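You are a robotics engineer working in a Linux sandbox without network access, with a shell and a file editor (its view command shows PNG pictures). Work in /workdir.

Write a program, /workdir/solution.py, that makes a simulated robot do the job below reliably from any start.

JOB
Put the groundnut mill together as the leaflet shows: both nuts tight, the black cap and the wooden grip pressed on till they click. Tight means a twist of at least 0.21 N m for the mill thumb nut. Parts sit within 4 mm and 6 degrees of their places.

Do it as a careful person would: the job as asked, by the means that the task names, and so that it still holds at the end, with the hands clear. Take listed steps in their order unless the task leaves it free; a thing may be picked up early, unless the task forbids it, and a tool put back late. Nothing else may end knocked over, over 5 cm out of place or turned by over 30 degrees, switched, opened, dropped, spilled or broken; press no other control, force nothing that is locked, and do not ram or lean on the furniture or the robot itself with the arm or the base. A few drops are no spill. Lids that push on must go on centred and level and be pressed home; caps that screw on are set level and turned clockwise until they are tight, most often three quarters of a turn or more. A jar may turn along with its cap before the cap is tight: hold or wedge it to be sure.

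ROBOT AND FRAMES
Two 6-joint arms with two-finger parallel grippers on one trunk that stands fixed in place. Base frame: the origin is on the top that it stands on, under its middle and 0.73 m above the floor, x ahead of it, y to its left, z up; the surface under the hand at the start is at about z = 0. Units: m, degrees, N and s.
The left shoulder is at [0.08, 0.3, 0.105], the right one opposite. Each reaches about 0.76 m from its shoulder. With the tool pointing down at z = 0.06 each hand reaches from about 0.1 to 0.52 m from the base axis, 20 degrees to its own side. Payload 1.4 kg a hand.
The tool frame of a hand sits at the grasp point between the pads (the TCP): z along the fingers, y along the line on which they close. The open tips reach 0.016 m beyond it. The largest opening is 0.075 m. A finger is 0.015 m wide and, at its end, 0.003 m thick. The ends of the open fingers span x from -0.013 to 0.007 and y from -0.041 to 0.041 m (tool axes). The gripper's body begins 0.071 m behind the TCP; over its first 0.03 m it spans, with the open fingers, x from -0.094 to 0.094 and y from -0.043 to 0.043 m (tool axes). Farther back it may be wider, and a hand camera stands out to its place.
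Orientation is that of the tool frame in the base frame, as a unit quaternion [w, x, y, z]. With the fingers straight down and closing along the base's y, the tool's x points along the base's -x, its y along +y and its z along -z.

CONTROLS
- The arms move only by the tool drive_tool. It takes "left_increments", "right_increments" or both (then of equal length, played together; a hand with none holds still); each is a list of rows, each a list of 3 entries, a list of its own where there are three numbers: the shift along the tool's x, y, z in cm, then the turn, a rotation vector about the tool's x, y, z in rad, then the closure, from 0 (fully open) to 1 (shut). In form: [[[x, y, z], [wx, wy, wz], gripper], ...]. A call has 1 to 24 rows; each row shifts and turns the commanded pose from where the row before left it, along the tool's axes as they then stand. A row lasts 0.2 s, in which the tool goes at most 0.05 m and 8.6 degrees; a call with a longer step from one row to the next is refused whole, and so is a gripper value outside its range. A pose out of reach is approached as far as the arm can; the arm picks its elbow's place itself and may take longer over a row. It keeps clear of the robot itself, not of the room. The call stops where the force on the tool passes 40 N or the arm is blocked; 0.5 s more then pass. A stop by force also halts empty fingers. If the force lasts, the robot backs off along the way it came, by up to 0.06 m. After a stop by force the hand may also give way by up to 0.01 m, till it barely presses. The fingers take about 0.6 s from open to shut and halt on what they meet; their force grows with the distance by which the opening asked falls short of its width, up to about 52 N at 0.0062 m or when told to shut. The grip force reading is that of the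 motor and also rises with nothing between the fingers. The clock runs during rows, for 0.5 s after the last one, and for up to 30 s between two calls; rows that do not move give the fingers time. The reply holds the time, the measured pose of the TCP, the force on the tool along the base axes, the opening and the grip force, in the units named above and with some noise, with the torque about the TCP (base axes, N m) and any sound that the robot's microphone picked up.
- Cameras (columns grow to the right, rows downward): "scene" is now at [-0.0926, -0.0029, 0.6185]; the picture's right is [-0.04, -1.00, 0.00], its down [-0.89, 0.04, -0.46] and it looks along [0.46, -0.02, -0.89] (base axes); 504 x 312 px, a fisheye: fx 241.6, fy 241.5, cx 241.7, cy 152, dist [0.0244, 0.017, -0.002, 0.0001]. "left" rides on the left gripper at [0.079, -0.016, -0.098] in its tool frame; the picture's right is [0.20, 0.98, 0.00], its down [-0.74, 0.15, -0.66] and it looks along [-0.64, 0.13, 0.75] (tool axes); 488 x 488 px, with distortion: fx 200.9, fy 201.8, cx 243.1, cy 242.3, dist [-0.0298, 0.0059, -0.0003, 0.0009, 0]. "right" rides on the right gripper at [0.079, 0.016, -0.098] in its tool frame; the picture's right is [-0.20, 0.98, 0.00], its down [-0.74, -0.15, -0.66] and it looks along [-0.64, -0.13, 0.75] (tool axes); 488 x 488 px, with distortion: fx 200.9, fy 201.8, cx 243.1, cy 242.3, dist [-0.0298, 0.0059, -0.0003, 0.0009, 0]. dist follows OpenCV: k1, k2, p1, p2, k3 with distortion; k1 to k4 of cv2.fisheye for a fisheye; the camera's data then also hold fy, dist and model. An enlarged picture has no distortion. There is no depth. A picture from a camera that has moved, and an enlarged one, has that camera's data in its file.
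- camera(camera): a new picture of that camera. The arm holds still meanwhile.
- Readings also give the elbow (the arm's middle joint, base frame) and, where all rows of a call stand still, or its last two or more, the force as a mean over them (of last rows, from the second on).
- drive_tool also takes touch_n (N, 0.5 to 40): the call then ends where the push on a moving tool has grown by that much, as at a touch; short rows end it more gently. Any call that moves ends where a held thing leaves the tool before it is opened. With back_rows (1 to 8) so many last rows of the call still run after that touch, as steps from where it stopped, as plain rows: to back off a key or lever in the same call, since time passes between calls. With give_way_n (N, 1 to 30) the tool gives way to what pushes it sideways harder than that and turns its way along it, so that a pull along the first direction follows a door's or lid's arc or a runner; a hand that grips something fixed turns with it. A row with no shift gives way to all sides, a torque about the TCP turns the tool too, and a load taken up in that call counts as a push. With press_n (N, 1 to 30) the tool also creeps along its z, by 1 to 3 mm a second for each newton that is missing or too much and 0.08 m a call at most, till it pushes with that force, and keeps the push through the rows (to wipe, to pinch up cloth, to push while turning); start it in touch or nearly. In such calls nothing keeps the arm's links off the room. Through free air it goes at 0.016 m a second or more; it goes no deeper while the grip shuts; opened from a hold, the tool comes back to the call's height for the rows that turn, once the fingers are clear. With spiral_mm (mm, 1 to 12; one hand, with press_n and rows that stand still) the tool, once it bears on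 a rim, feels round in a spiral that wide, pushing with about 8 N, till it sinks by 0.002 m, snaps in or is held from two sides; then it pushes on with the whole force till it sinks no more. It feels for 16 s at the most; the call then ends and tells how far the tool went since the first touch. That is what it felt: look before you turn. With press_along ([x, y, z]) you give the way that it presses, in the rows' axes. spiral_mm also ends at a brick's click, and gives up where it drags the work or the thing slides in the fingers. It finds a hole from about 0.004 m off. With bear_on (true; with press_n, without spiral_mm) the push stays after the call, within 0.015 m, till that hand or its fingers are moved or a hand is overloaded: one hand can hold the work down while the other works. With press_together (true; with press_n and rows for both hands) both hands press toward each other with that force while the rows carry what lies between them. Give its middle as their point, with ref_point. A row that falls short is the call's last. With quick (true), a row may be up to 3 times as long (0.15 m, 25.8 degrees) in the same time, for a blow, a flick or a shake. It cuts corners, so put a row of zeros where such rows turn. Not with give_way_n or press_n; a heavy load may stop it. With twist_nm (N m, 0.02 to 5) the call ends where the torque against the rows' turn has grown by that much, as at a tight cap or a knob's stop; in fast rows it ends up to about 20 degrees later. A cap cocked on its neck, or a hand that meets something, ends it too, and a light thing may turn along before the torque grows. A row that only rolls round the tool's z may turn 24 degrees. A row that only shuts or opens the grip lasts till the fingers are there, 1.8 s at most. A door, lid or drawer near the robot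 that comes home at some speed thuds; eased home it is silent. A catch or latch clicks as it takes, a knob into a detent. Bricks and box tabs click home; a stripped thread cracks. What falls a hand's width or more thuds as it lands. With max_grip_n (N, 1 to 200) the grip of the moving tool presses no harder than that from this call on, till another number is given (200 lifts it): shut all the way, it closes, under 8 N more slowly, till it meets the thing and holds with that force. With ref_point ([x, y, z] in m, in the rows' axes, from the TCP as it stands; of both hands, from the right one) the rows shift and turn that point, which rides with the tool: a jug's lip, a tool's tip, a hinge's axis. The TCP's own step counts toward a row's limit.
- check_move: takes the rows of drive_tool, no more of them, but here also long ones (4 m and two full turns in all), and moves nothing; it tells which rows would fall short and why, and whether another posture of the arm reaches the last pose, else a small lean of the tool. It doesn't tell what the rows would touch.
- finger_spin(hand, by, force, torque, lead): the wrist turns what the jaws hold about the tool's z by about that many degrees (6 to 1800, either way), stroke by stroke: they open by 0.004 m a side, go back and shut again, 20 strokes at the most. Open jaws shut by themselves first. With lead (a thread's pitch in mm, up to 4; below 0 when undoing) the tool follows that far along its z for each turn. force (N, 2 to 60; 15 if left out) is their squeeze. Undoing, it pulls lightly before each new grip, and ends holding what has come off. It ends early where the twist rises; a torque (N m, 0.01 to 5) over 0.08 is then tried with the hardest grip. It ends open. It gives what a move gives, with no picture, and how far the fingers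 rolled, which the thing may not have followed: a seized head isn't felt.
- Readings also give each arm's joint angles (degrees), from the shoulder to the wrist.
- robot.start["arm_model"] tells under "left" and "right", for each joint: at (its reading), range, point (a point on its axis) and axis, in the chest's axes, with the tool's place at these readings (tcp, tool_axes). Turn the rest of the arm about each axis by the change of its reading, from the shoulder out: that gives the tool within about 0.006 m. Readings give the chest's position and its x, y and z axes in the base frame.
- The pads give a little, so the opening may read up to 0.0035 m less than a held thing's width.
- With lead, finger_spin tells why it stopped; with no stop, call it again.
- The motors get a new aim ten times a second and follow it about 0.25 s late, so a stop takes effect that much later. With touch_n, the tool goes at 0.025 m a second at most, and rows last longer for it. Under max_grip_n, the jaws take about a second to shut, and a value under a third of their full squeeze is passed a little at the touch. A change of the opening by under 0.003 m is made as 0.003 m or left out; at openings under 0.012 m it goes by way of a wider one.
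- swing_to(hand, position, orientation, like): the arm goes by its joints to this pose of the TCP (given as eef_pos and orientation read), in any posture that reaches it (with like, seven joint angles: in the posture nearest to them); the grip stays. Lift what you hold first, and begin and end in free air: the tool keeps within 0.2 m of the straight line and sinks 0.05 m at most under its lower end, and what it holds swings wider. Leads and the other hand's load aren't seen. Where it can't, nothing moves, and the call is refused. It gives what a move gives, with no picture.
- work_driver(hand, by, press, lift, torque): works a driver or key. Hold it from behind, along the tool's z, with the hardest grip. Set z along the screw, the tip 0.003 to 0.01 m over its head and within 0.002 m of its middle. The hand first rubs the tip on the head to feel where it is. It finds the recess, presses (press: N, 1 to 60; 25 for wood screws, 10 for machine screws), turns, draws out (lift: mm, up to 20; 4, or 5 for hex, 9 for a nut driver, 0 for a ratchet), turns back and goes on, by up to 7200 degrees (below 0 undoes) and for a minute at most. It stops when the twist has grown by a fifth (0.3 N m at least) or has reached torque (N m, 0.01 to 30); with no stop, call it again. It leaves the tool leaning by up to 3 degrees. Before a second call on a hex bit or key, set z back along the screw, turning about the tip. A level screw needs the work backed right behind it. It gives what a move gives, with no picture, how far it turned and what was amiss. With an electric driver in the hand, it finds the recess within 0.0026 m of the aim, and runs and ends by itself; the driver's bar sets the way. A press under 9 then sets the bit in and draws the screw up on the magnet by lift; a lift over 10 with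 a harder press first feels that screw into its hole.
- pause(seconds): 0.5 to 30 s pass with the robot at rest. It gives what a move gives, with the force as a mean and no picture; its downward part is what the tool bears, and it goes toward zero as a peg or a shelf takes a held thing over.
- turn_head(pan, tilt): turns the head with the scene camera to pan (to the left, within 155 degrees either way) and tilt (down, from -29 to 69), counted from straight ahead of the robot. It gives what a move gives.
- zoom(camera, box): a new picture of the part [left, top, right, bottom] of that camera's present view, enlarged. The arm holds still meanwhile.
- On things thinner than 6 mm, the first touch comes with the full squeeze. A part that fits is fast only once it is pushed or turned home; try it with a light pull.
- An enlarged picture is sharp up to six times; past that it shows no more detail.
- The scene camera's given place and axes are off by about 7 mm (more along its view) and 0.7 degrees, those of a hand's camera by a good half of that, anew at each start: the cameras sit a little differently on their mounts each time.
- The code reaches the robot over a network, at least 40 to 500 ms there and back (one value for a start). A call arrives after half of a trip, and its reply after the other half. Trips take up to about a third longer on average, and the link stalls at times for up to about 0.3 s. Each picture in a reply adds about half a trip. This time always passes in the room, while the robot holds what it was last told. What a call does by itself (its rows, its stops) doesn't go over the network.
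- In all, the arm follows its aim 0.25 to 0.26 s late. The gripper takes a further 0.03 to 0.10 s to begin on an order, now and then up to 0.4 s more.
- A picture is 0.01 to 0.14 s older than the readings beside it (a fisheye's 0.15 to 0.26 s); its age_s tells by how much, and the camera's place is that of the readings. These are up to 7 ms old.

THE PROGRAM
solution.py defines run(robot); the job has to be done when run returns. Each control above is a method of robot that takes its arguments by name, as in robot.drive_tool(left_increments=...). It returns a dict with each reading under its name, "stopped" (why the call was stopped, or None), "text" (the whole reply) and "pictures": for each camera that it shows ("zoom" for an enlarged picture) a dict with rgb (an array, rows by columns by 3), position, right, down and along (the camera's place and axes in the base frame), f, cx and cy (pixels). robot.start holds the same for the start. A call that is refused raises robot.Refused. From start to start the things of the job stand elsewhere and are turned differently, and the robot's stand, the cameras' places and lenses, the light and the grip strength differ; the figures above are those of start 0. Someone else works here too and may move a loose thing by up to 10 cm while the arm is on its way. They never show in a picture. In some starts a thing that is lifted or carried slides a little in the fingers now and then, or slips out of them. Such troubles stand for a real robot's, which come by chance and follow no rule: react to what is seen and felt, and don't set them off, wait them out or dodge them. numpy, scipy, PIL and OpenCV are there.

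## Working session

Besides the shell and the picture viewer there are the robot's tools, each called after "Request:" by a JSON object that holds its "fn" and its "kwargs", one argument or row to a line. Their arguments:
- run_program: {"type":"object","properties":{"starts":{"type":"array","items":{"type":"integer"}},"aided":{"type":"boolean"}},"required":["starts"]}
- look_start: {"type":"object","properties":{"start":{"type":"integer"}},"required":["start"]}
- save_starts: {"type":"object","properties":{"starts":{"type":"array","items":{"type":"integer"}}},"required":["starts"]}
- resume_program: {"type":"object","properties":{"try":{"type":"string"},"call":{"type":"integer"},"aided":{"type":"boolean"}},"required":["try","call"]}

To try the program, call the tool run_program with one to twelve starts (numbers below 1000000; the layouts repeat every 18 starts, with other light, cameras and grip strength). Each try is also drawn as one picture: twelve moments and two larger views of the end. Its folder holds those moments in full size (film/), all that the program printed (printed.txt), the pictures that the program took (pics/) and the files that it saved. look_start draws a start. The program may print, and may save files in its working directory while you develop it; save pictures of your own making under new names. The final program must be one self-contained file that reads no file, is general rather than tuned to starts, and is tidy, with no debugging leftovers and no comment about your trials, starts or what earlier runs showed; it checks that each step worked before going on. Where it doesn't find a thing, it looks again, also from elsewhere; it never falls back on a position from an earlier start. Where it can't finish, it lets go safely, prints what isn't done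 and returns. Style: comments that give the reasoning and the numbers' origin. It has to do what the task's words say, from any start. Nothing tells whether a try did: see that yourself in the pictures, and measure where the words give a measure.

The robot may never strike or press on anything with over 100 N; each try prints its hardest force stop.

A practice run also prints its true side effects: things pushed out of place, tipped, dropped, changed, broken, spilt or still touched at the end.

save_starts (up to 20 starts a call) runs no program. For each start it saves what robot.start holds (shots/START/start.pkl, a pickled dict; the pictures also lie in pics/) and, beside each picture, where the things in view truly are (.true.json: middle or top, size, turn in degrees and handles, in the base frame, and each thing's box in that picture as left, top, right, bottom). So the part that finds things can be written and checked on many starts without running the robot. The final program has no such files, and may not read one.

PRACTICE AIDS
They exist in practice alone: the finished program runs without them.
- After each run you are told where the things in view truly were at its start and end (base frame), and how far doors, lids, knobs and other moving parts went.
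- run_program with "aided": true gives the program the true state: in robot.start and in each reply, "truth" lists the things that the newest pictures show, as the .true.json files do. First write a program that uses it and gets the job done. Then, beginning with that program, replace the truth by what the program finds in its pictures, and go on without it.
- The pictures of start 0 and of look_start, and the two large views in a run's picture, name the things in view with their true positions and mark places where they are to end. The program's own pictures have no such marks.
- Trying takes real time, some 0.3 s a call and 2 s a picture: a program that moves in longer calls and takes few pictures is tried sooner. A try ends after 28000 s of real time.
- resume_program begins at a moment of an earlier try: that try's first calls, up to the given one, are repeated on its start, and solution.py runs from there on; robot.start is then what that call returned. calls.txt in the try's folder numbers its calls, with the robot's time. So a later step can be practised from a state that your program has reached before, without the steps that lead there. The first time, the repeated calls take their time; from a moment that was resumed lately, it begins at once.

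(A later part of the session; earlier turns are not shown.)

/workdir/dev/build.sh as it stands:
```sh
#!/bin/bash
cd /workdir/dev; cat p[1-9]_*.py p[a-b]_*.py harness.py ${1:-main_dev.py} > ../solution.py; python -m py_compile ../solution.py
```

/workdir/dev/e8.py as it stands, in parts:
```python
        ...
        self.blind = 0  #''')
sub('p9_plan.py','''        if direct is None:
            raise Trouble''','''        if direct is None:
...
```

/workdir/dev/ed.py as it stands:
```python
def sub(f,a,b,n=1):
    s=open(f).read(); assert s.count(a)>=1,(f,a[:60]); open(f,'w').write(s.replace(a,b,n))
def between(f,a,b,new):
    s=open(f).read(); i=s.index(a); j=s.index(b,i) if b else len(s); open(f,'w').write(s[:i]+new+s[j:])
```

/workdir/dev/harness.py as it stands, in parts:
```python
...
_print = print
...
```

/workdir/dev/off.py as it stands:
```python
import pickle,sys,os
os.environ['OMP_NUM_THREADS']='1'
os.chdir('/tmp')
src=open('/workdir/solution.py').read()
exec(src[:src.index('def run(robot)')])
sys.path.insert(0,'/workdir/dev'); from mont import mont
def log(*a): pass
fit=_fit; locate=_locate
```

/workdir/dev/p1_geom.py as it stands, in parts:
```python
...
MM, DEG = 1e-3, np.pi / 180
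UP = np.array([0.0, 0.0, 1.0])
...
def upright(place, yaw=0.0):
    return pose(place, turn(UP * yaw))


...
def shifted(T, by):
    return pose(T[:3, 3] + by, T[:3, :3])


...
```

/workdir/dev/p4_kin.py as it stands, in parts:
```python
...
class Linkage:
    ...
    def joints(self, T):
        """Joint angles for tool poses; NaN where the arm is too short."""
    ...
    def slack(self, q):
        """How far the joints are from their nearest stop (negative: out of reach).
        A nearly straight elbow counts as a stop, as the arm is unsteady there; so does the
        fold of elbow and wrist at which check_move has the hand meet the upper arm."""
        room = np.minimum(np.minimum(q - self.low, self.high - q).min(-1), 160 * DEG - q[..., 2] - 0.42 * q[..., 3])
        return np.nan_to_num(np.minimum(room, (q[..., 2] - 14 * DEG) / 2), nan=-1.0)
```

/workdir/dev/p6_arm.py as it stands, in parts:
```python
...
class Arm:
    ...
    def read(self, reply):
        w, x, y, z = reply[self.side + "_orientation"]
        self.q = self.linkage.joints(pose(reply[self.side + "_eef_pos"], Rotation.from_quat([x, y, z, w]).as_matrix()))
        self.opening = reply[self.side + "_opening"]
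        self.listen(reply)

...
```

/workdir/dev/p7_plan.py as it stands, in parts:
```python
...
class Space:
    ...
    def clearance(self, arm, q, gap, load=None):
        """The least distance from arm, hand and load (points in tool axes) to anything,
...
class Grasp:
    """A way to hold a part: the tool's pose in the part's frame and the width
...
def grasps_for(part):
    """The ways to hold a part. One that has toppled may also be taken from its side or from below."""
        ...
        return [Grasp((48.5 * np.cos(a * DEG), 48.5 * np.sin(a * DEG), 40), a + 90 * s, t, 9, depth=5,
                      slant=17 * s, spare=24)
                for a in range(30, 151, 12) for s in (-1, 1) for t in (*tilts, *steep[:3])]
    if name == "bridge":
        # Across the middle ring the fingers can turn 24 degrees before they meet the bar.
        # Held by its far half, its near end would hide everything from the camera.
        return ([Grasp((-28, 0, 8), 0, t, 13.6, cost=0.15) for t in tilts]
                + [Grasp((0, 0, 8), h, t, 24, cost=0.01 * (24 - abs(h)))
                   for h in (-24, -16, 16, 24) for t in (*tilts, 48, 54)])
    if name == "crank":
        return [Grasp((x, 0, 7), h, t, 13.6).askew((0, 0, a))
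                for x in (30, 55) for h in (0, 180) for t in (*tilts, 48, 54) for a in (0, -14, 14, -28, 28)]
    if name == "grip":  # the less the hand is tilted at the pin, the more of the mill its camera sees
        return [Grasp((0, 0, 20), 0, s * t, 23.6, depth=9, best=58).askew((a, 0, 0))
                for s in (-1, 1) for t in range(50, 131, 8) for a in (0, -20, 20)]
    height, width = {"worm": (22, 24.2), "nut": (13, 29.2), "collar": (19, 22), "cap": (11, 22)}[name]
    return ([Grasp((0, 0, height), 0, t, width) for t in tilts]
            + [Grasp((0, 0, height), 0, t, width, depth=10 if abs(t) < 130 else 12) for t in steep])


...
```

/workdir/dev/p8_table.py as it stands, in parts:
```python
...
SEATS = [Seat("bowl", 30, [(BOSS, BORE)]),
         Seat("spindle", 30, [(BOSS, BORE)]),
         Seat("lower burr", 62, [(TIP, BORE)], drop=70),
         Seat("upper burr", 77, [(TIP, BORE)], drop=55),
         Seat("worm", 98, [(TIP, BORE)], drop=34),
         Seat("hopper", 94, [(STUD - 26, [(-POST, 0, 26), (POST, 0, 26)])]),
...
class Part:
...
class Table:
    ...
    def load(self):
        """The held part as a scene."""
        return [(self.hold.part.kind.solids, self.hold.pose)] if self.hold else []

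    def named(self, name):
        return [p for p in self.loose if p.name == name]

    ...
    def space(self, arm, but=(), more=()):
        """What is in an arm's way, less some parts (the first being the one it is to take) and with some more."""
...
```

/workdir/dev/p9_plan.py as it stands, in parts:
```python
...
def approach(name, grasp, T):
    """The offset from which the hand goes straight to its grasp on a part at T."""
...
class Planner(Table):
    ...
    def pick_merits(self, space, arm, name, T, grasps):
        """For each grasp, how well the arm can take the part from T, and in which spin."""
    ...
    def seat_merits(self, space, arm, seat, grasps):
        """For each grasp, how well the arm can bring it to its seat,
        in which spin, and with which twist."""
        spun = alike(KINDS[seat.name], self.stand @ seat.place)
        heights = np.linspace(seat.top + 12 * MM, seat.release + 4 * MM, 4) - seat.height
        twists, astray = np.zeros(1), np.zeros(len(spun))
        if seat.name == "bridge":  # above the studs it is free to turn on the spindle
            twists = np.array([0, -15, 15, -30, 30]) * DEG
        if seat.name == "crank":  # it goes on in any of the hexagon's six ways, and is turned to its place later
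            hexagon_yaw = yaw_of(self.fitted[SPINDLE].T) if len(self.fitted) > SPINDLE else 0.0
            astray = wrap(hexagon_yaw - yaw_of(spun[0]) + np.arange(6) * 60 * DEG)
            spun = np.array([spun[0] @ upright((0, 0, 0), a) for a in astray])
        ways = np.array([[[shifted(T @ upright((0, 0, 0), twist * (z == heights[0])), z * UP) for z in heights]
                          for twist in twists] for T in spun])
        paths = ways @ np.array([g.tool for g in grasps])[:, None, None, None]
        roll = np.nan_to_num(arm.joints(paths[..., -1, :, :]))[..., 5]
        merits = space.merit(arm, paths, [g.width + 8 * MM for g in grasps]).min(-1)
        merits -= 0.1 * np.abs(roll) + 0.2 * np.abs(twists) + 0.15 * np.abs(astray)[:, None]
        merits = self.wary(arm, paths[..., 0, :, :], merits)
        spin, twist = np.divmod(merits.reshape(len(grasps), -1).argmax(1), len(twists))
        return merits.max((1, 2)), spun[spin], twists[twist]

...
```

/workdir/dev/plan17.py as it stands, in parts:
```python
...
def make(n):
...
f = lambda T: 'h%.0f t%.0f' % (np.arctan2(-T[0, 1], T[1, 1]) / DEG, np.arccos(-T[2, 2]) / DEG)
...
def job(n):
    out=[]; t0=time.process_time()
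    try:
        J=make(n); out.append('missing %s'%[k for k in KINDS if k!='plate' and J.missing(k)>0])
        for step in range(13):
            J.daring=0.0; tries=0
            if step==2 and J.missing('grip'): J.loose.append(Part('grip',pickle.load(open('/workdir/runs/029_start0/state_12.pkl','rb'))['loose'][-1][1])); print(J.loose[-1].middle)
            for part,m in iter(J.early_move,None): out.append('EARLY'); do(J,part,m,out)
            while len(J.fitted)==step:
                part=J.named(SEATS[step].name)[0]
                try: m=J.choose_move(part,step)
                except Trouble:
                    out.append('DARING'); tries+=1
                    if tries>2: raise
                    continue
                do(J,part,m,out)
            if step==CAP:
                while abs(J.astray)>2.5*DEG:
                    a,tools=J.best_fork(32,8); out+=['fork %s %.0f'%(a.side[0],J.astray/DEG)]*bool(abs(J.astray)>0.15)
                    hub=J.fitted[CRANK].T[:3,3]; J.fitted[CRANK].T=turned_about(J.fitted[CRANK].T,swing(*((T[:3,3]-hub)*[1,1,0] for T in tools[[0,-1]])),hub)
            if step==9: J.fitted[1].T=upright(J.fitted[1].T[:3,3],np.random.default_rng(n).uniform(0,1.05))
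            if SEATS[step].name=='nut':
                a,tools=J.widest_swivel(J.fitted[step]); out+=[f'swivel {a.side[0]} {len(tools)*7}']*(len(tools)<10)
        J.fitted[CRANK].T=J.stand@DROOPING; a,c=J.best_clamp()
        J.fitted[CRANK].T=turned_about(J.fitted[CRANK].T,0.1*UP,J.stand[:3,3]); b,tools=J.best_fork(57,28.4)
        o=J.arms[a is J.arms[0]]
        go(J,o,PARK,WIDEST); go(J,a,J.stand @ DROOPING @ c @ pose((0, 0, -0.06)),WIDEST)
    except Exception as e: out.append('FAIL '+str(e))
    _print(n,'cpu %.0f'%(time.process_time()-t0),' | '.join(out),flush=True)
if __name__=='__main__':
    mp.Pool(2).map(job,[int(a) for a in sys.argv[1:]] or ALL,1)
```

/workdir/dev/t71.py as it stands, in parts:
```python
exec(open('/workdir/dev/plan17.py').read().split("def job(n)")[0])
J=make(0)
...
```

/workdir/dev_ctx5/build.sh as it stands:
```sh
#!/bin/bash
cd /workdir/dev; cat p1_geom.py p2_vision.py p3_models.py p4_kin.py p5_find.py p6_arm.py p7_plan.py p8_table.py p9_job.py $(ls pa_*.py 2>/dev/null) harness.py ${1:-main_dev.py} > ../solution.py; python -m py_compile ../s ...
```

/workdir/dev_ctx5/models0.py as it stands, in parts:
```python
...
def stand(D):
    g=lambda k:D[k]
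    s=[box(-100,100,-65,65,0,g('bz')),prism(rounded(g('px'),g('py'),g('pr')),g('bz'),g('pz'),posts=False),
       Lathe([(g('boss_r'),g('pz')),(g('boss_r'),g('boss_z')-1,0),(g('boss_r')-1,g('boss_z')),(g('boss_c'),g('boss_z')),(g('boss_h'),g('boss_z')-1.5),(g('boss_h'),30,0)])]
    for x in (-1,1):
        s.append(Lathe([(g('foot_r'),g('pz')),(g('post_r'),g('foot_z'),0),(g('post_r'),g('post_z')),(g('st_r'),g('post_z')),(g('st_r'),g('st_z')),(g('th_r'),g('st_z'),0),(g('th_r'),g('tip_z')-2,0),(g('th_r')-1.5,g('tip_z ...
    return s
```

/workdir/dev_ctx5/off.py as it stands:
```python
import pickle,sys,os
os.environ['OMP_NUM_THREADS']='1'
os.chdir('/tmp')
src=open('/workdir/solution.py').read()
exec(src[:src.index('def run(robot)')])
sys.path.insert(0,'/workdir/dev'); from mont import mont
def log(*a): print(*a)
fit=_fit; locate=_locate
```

```bash
cd /workdir/dev; cat > t78.py <<'E'
import os; os.environ['SEED']='2'
exec(open('/workdir/dev/plan17.py').read().replace("__name__=='__main__'","0"))
J=make(10)
for step in range(6):
    p=J.named(SEATS[step].name)[0]; p.T=J.stand@SEATS[step].place; J.loose.remove(p); J.fitted.append(p)
p=J.named('bridge')[0]; a=J.arms[0]; _print(a.offsets/DEG,a.drift*1000, a.linkage.low/DEG,a.linkage.high/DEG)
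G=[Grasp((-28, 0, 8), 0, t, 13.6, cost=0.15) for t in (22,28,34,39,43,48,54,60)]+[Grasp((0, 0, 8), h, t, 24) for h in (-24,24) for t in (22,28,34,39,43,48,54,60)]
sp=J.space(a,[p]); seat=SEATS[6]
m,T,tw=J.seat_merits(sp,a,seat,G)
for g,mm,TT,w in zip(G,m,T,tw):
    hs=np.linspace(seat.top + 12 * MM, seat.release + 4 * MM, 4)-seat.height
    tools=np.array([shifted(TT@upright((0,0,0),w*(z==hs[0])),z*UP)@g.tool for z in hs]); q=a.joints(tools)
    _print(g.point*1000,f(tools[-1]),'%.2f'%mm,'tw %.0f'%(w/DEG),'slack',a.linkage.slack(q)/DEG,'clr',sp.clearance(a,np.nan_to_num(q),g.width+8*MM)*1000,np.round(q[0]/DEG),np.round(q[1]/DEG))
E
python t78.py
```

```text
[ 0.32  0.08  0.06 -3.84 -1.46  2.03] [-2.9  -2.85 -4.2 ] [-173.    -27.99  -11.72  -74.26  -88.   -118.  ] [148.   178.01 161.28 101.74  88.   118.  ]
[-28.   0.   8.] h-90 t22 -2.93 tw 15 slack [-24.19 -24.18 -15.92  -8.89] clr [30.58 18.85 10.88  6.7 ] [  4.  67.  30. 126. -20.  76.] [  4.  65.  34. 126. -20.  92.]
[-28.   0.   8.] h-90 t28 -3.09 tw 15 slack [-22.55 -25.73 -17.48 -10.46] clr [30.84 19.86 13.54  9.71] [  7.  68.  34. 124. -26.  79.] [  7.  64.  34. 127. -26.  96.]
[-28.   0.   8.] h-90 t34 -3.30 tw 15 slack [-21.42 -27.71 -19.51 -12.52] clr [31.1  20.91 16.48 13.58] [ 10.  70.  37. 123. -32.  82.] [ 10.  63.  34. 129. -32. 100.]
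[-28.   0.   8.] h-90 t39 -3.51 tw 15 slack [-20.92 -29.75 -21.61 -14.66] clr [31.34 21.81 18.77 17.15] [ 13.  71.  40. 123. -38.  85.] [ 12.  62.  34. 131. -36. 104.]
[-28.   0.   8.] h-90 t43 -3.71 tw 15 slack [-20.84 -31.67 -23.61 -16.7 ] clr [31.53 22.54 20.02 16.98] [ 15.  71.  42. 123. -42.  88.] [ 14.  61.  34. 133. -40. 107.]
[-28.   0.   8.] h-90 t48 -4.00 tw 15 slack [-21.22 -34.49 -26.54 -19.7 ] clr [31.77 22.74 21.07 14.5 ] [ 17.  71.  45. 123. -46.  91.] [ 16.  59.  34. 136. -44. 112.]
[-28.   0.   8.] h-90 t54 -4.41 tw 15 slack [-22.55 -38.55 -30.78 -24.06] clr [31.9  22.91 21.29 11.88] [ 20.  71.  47. 124. -52.  96.] [ 18.  57.  35. 140. -49. 118.]
[-28.   0.   8.] h-90 t60 -4.91 tw 15 slack [-25.13 -43.44 -35.92 -29.36] clr [31.65 23.11 21.53  9.66] [ 22.  70.  50. 127. -58. 103.] [ 20.  55.  35. 145. -53. 125.]
[0. 0. 8.] h66 t22 -1.95 tw -30 slack [ -8.83 -14.17  -6.65   0.03] clr [21.85 11.27  9.67  9.27] [ -8.  73.  40. 111.  17. -44.] [ -9.  70.  42. 116.  23. -76.]
[0. 0. 8.] h66 t28 -1.71 tw -15 slack [-10.22 -12.25  -5.02   1.51] clr [21.54 11.17  9.63  9.05] [-12.  74.  42. 112.  26. -61.] [-12.  72.  46. 114.  29. -79.]
[0. 0. 8.] h66 t34 -1.57 tw -15 slack [ -5.63 -10.74  -3.76   2.64] clr [21.38 11.07  9.65  9.32] [-15.  78.  48. 107.  32. -63.] [-16.  73.  49. 112.  35. -82.]
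[0. 0. 8.] h66 t39 -1.48 tw -15 slack [-2.07 -9.83 -3.04  3.26] clr [21.26 11.    9.8   9.6 ] [-17.  80.  53. 104.  37. -65.] [-18.  74.  52. 112.  40. -84.]
[0. 0. 8.] h66 t43 -1.44 tw -15 slack [ 0.64 -9.37 -2.71  3.52] clr [21.17 10.95  9.93  9.22] [-19.  82.  57. 101.  41. -66.] [-20.  75.  54. 111.  44. -86.]
[0. 0. 8.] h66 t48 -1.43 tw -15 slack [ 3.92 -9.19 -2.67  3.47] clr [21.07 10.89  9.78  9.17] [-22.  84.  62.  98.  47. -67.] [-22.  75.  56. 111.  49. -89.]
[0. 0. 8.] h66 t54 -1.49 tw -15 slack [ 7.78 -9.69 -3.33  2.72] clr [20.97 10.83  9.78  9.62] [-24.  87.  67.  94.  53. -68.] [-25.  75.  59. 111.  55. -94.]
[0. 0. 8.] h66 t60 -1.65 tw -15 slack [ 11.68 -11.29  -5.06   0.89] clr [20.9  10.79  9.89  8.56] [-27.  88.  72.  90.  59. -69.] [-28.  74.  61. 113.  61. -99.]
[0. 0. 8.] h-66 t22 -1.44 tw 30 slack [-5.59 -9.28 -2.04  4.5 ] clr [21.68 11.27  9.67  9.13] [ -3.  75.  43. 107. -10.  29.] [ -1.  73.  46. 111. -18.  61.]
[0. 0. 8.] h-66 t28 -1.03 tw 15 slack [-4.42 -5.71  1.19  7.55] clr [21.59 11.17  9.63  9.09] [  1.  77.  47. 106. -20.  46.] [  2.  76.  51. 107. -24.  63.]
[0. 0. 8.] h-66 t34 -0.71 tw 15 slack [ 1.57 -2.47  4.16 10.37] clr [21.42 11.07  9.65  9.54] [  3.  82.  54. 100. -26.  47.] [  5.  78.  56. 104. -30.  65.]
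[0. 0. 8.] h-66 t39 -0.47 tw 15 slack [ 6.39  0.    6.44 12.55] clr [21.29 11.    9.8   9.6 ] [  6.  85.  60.  95. -30.  48.] [  7.  80.  59. 102. -36.  67.]
[0. 0. 8.] h-66 t43 -0.29 tw 15 slack [10.21  1.84  8.15 14.19] clr [21.2  10.95  9.93  9.22] [  8.  88.  65.  92. -34.  48.] [  9.  81.  62. 100. -40.  68.]
[0. 0. 8.] h-66 t48 -0.08 tw 15 slack [15.04  3.94 10.13 16.09] clr [21.09 10.89  9.78  9.17] [ 10.  91.  70.  87. -39.  48.] [ 12.  83.  66.  98. -45.  70.]
[0. 0. 8.] h-66 t54 0.14 tw 15 slack [21.11  6.19 12.25 18.15] clr [20.98 10.83  9.78  9.7 ] [ 13.  94.  76.  81. -45.  48.] [ 15.  84.  70.  96. -52.  73.]
[0. 0. 8.] h-66 t60 0.33 tw 15 slack [27.8   8.1  14.06 19.91] clr [20.89 10.79  9.96  8.56] [ 15.  97.  83.  74. -51.  47.] [ 17.  85.  74.  94. -58.  75.]
```

```bash
cd /workdir/dev; cat > e11.py <<'E'
from ed import *
sub('p9_plan.py','''        ways = np.array([[[shifted(T @ upright((0, 0, 0), twist * (z == heights[0])), z * UP) for z in heights]
                          for twist in twists] for T in spun])''','''        kept = (1, 0.7, 0, 0)  # the twist is taken out on the way from the spindle's tip to the studs
        ways = np.array([[[shifted(T @ upright((0, 0, 0), twist * share), z * UP) for z, share in zip(heights, kept)]
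                          for twist in twists] for T in spun])''')
sub('p7_plan.py','for h in (-24, -16, 16, 24) for t in (*tilts, 48, 54)])','for h in (-24, -16, 16, 24) for t in (*tilts, 48, 54, 59)])')
E
python e11.py; ./build.sh; (SEED=1 python plan17.py 14 10; SEED=2 python plan17.py 14 10;  SEED=3 python plan17.py 14 0 10 16; SEED=4 python plan17.py 14 0 10 16) 2>&1 | cut -c1-330
```

```text
10 cpu 50 missing [] | upper b:r> 1.32 | bridge:l> 0.76 | crank:l 0.74 | fork l -93 | fork l -16 | grip:l h0 t82 skew20 0.38
14 cpu 262 missing [] | lower b:r> 1.23 TUCK | hopper:l> 1.10 | bridge:r> 0.55 | bridge:l 0.29 | crank:l skew14 0.54 | fork l -100 | fork l -17 | DARING | DARING | grip:r h50 t58 0.20
10 cpu 40 missing [] | upper b:r> 1.20 | bridge:l> 0.40 | bridge:l 0.25 | crank:l 0.70 | fork l -93 | fork l -16 | grip:l h0 t90 0.44
14 cpu 59 missing [] | lower b:r> skew0 0.31 TUCK | hopper:l> 1.18 | bridge:r> 0.80 | crank:l skew14 0.58 | fork l -100 | fork l -17 | grip:r> skew20 0.01 | grip:l h-0 t58 0.82
[ 0.61 -0.26  0.01]
0 cpu 31 missing ['grip'] | crank:l 0.61 | fork r -112 | fork l -31 | grip:r h-89 t50 0.46
14 cpu 57 missing [] | lower b:r> skew0 0.63 TUCK | bridge:r> 0.69 | crank:l skew14 0.55 | fork l -100 | fork l -17 | grip:r h50 t58 0.09
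10 cpu 49 missing [] | upper b:r> 1.33 TUCK | bridge:l> 0.64 | crank:l 0.73 | fork l -93 | fork l -16 | grip:r> skew20 0.86 | grip:l h0 t58 skew20 0.61
16 cpu 36 missing [] | worm:r> 0.95 TUCK | hopper:l> 1.03 | bridge:l> 0.64 | nut:r> 1.33 TUCK | crank:l skew28 0.48 | fork l 64 | grip:l h0 t90 0.72
[ 0.61 -0.26  0.01]
0 cpu 43 missing ['grip'] | crank:l 0.61 | fork r -112 | fork r -31 | grip:r h-89 t50 skew20 0.15
14 cpu 56 missing [] | lower b:r> skew0 0.45 TUCK | bridge:r> 0.68 | crank:l skew14 0.55 | fork l -100 | fork l -17 | grip:r h50 t58 0.09
10 cpu 49 missing [] | upper b:r> 1.30 | bridge:l> 0.77 | crank:l 0.73 | fork l -93 | fork l -16 | grip:l h0 t90 skew20 0.32
16 cpu 43 missing [] | worm:r> 0.37 TUCK | hopper:l> 0.91 | bridge:l> 0.76 | nut:r> 1.24 | crank:l skew14 0.61 | fork l 64 | grip:l h0 t90 0.71
```

```bash
cd /workdir/dev; sed -i 's/for t in range(50, 131, 8) for a in (0, -20, 20)\]/for t in range(50, 131, 8) for a in (0, -18, 18, -32, 32)]/' p7_plan.py; ./build.sh; (SEED=1 python plan17.py 14 0;  SEED=4 python plan17.py 14 0) 2>&1 | cut -c1-330
```

```text
[ 0.61 -0.26  0.01]
0 cpu 69 missing ['grip'] | collar:r> 0.89 | crank:l 0.62 | fork r -112 | fork l -31 | grip:r h161 t50 skew32 0.10
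14 cpu 423 missing [] | lower b:r> 1.23 TUCK | hopper:l> 1.10 | bridge:r> 0.55 | bridge:l 0.29 | crank:l skew14 0.54 | fork l -100 | fork l -17 | DARING | DARING | grip:r h50 t58 0.20
[ 0.61 -0.26  0.01]
0 cpu 50 missing ['grip'] | crank:l 0.61 | fork r -112 | fork r -31 | grip:r h-89 t50 skew18 0.14
14 cpu 62 missing [] | lower b:r> skew0 0.45 TUCK | bridge:r> 0.68 | crank:l skew14 0.55 | fork l -100 | fork l -17 | grip:r h50 t58 0.09
```

```bash
cd /workdir/dev; cat > t79.py <<'E'
import os; os.environ['SEED']='1'
exec(open('/workdir/dev/plan17.py').read().replace("__name__=='__main__'","0"))
for n in (14,0):
  J=make(n)
  if n==0: J.loose.append(Part('grip',pickle.load(open('/workdir/runs/029_start0/state_12.pkl','rb'))['loose'][-1][1]))
  for step in range(12):
    p=J.named(SEATS[step].name)[0]; p.T=J.stand@SEATS[step].place; J.loose.remove(p); J.fitted.append(p)
  p=J.named('grip')[0]; a=J.arms[1]; _print(p.middle,p.T[:3,2],a.offsets/DEG,a.drift*1000)
  G=grasps_for(p); sp=J.space(a,[p]); m,src=J.pick_merits(sp,a,'grip',p.T,G)
  for i in np.argsort(-m)[:8]:
    g=G[i]; T=src[i]@g.start; w=approach('grip',g,src[i])
    tools=np.array([shifted(T,s*w) for s in (0,.6,1.3)]+[shifted(T,.058*UP)]); q=a.joints(tools)
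    _print(f(T),'%.2f cost %.2f'%(m[i],g.cost),'cl.z %.2f'%T[2,1],'slack',a.linkage.slack(q)/DEG,'clr',sp.clearance(a,np.nan_to_num(q),g.gap)*1000,np.round(q[0]/DEG),np.round(q[2]/DEG))
E
python t79.py
```

```text
[ 0.6  -0.06  0.01] [-0.16 -0.99  0.06] [ 0.37 -0.04 -0.05  2.43  2.96  0.86] [-4.57 -0.08 -2.6 ]
h63 t41 0.12 cost 0.22 cl.z -0.18 slack [16.15 13.88 10.33  9.97] clr [ 5.05 34.84 40.   40.  ] [ 21.  39.  46.  43.  16. -40.] [ 21.  39.  35.  55.  16. -40.]
h-99 t30 -0.05 cost 0.00 cl.z 0.17 slack [4.84 4.84 4.84 4.84] clr [ 6.05 23.89 28.86 29.31] [ 13.  31.  38.  61.  20. 113.] [ 13.  31.  25.  74.  20. 113.]
h-46 t87 -0.12 cost 0.68 cl.z 0.70 slack [2.97 2.97 2.97 2.97] clr [-72.48 -44.3  -20.12 -20.24] [ 40.  29.  65. -14. -85.  68.] [ 40.  37.  64.  -5. -85.  68.]
h-40 t88 -0.21 cost 0.68 cl.z -0.83 slack [1.65 1.65 1.65 1.65] clr [-86.14 -34.16 -14.42 -14.49] [ 41.   9.  29.  -9. -86. -43.] [ 41.  18.  30.  -1. -86. -43.]
h154 t92 -0.28 cost 0.56 cl.z 0.86 slack [2.2 2.2 2.2 2.2] clr [-157.79  -45.61  -11.61  -18.82] [ 36.  21.  82. -67. -62. 116.] [ 36.  34.  88. -60. -62. 116.]
h-97 t30 -0.29 cost 0.12 cl.z 0.50 slack [2.11 2.11 2.11 2.11] clr [-23.82  37.36  40.    40.  ] [ 23.  42.  55.  47. -14. 116.] [ 23.  44.  45.  58. -14. 116.]
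h134 t87 -0.29 cost 0.68 cl.z -0.70 slack [1.96 1.96 1.96 1.96] clr [-151.41  -53.21  -24.86  -28.44] [  41.    3.   23.    5.  -86. -108.] [  41.   12.   29.    9.  -86. -108.]
h144 t85 -0.30 cost 0.60 cl.z -0.77 slack [2.03 2.03 2.03 2.03] clr [-148.01  -47.1   -26.25  -26.6 ] [  41.   15.   52.  -24.  -73. -116.] [  41.   25.   55.  -18.  -73. -116.]
[ 0.61 -0.26  0.01] [-0.91  0.41  0.06] [-0.68  0.02  0.06  2.44  0.06 -3.82] [ 0.68 -1.16 -4.23]
h8 t37 0.46 cost 0.36 cl.z 0.03 slack [24.11 22.2  19.43 19.15] clr [ 7.32 10.76 29.03 30.93] [ 3. 49. 62. 37.  4.  1.] [ 3. 51. 53. 48.  4.  1.]
h-6 t37 0.33 cost 0.22 cl.z 0.02 slack [23.75 21.81 19.   18.72] clr [ 6.23 10.54 26.68 28.74] [ 5. 48. 61. 38. -6. 13.] [ 5. 50. 52. 49. -6. 13.]
h-7 t33 0.17 cost 0.18 cl.z 0.18 slack [20.52 18.39 15.23 14.83] clr [ 5.14  7.22 22.35 24.81] [ 2. 45. 55. 44.  5. 16.] [ 2. 46. 44. 56.  5. 16.]
h-24 t37 0.15 cost 0.04 cl.z 0.00 slack [20.66 18.53 15.37 15.05] clr [ 4.86  9.94 24.34 26.61] [  8.  45.  55.  45. -18.  30.] [  8.  46.  45.  57. -18.  30.]
h8 t36 0.14 cost 0.32 cl.z 0.18 slack [20.85 18.78 15.71 15.32] clr [ 4.57  7.55 25.26 27.47] [ 0. 45. 56. 43. 13.  3.] [ 0. 46. 45. 55. 13.  3.]
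h-43 t35 0.11 cost 0.22 cl.z 0.15 slack [19.19 16.91 13.49 13.15] clr [ 5.1   8.3  20.58 22.76] [  7.  44.  52.  50. -20.  51.] [  7.  45.  41.  62. -20.  51.]
h-25 t30 0.01 cost 0.00 cl.z 0.17 slack [17.99 15.61 11.99 11.52] clr [ 3.75  9.48 19.76 22.54] [ 4. 43. 50. 51. -5. 33.] [ 4. 43. 38. 63. -5. 33.]
h66 t86 -0.05 cost 0.52 cl.z 0.88 slack [2.61 2.61 2.61 2.61] clr [-88.44 -29.22 -30.05 -29.62] [-14.  16.  31.  40.  85.   8.] [-14.  21.  26.  50.  85.   8.]
```

```bash
cd /workdir/dev; sed -i 's/s \* t, 23.6, depth=9, best=58)/s * t, 23.6, depth=9 + abs(t - 90) \/ 20, best=58)/' p7_plan.py; ./build.sh; python t79.py | cut -c1-120 | awk 'NR%9<5'; (SEED=1 python plan17.py 14 0;  SEED=4 python plan17.py 14 0) 2>&1 | cut -c1-330
```

```text
[ 0.6  -0.06  0.01] [-0.16 -0.99  0.06] [ 0.37 -0.04 -0.05  2.43  2.96  0.86] [-4.57 -0.08 -2.6 ]
h63 t41 0.26 cost 0.22 cl.z -0.18 slack [16.33 14.15 10.78 10.14] clr [12.59 35.19 40.   40.  ] [ 21.  39.  47.  43.  16
h-99 t30 -0.04 cost 0.00 cl.z 0.17 slack [4.9 4.9 4.9 4.9] clr [11.85 23.47 28.39 29.13] [ 13.  32.  38.  61.  20. 113.]
h-46 t87 -0.14 cost 0.68 cl.z 0.70 slack [2.78 2.78 2.78 2.78] clr [-72.37 -44.6  -18.88 -19.24] [ 40.  30.  65. -13. -8
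h-128 t76 -0.30 cost 0.22 cl.z 0.84 slack [1.98 1.98 1.98 1.98] clr [-115.5   -25.9     6.37    4.43] [ 16.  39.  97. -4
[ 0.61 -0.26  0.01] [-0.91  0.41  0.06] [-0.68  0.02  0.06  2.44  0.06 -3.82] [ 0.68 -1.16 -4.23]
h8 t37 0.50 cost 0.36 cl.z 0.03 slack [24.25 22.4  19.75 19.26] clr [ 7.64 11.18 28.32 31.81] [ 3. 49. 63. 37.  5.  1.] 
h8 t36 0.35 cost 0.32 cl.z 0.18 slack [20.95 18.94 15.99 15.39] clr [ 6.91  7.95 24.77 28.26] [ 0. 45. 56. 43. 13.  3.] 
h-6 t37 0.31 cost 0.22 cl.z 0.02 slack [23.88 22.01 19.32 18.82] clr [ 6.09 11.3  25.96 29.76] [ 5. 49. 62. 38. -6. 13.]
h66 t86 -0.05 cost 0.52 cl.z 0.88 slack [2.59 2.59 2.59 2.59] clr [-88.31 -29.55 -30.5  -30.04] [-14.  16.  30.  41.  85
14 cpu 60 missing [] | lower b:r> 1.23 TUCK | hopper:l> 1.10 | bridge:r> 0.55 | bridge:l 0.29 | crank:l skew14 0.54 | fork l -100 | fork l -17 | grip:r> skew18 0.21 | grip:l h-0 t58 0.81
[ 0.61 -0.26  0.01]
0 cpu 62 missing ['grip'] | collar:r> 0.89 | crank:l 0.62 | fork r -112 | fork l -31 | grip:r h161 t50 skew32 0.14
[ 0.61 -0.26  0.01]
0 cpu 52 missing ['grip'] | crank:l 0.61 | fork r -112 | fork r -31 | grip:r h-89 t50 0.21
14 cpu 54 missing [] | lower b:r> skew0 0.45 TUCK | bridge:r> 0.68 | crank:l skew14 0.55 | fork l -100 | fork l -17 | grip:r h50 t58 0.19
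```

```bash
cd /workdir/dev; ./build.sh; mkdir -p bak/v041; cp p*_*.py harness.py bak/v041/
```

```text
(no output)
```

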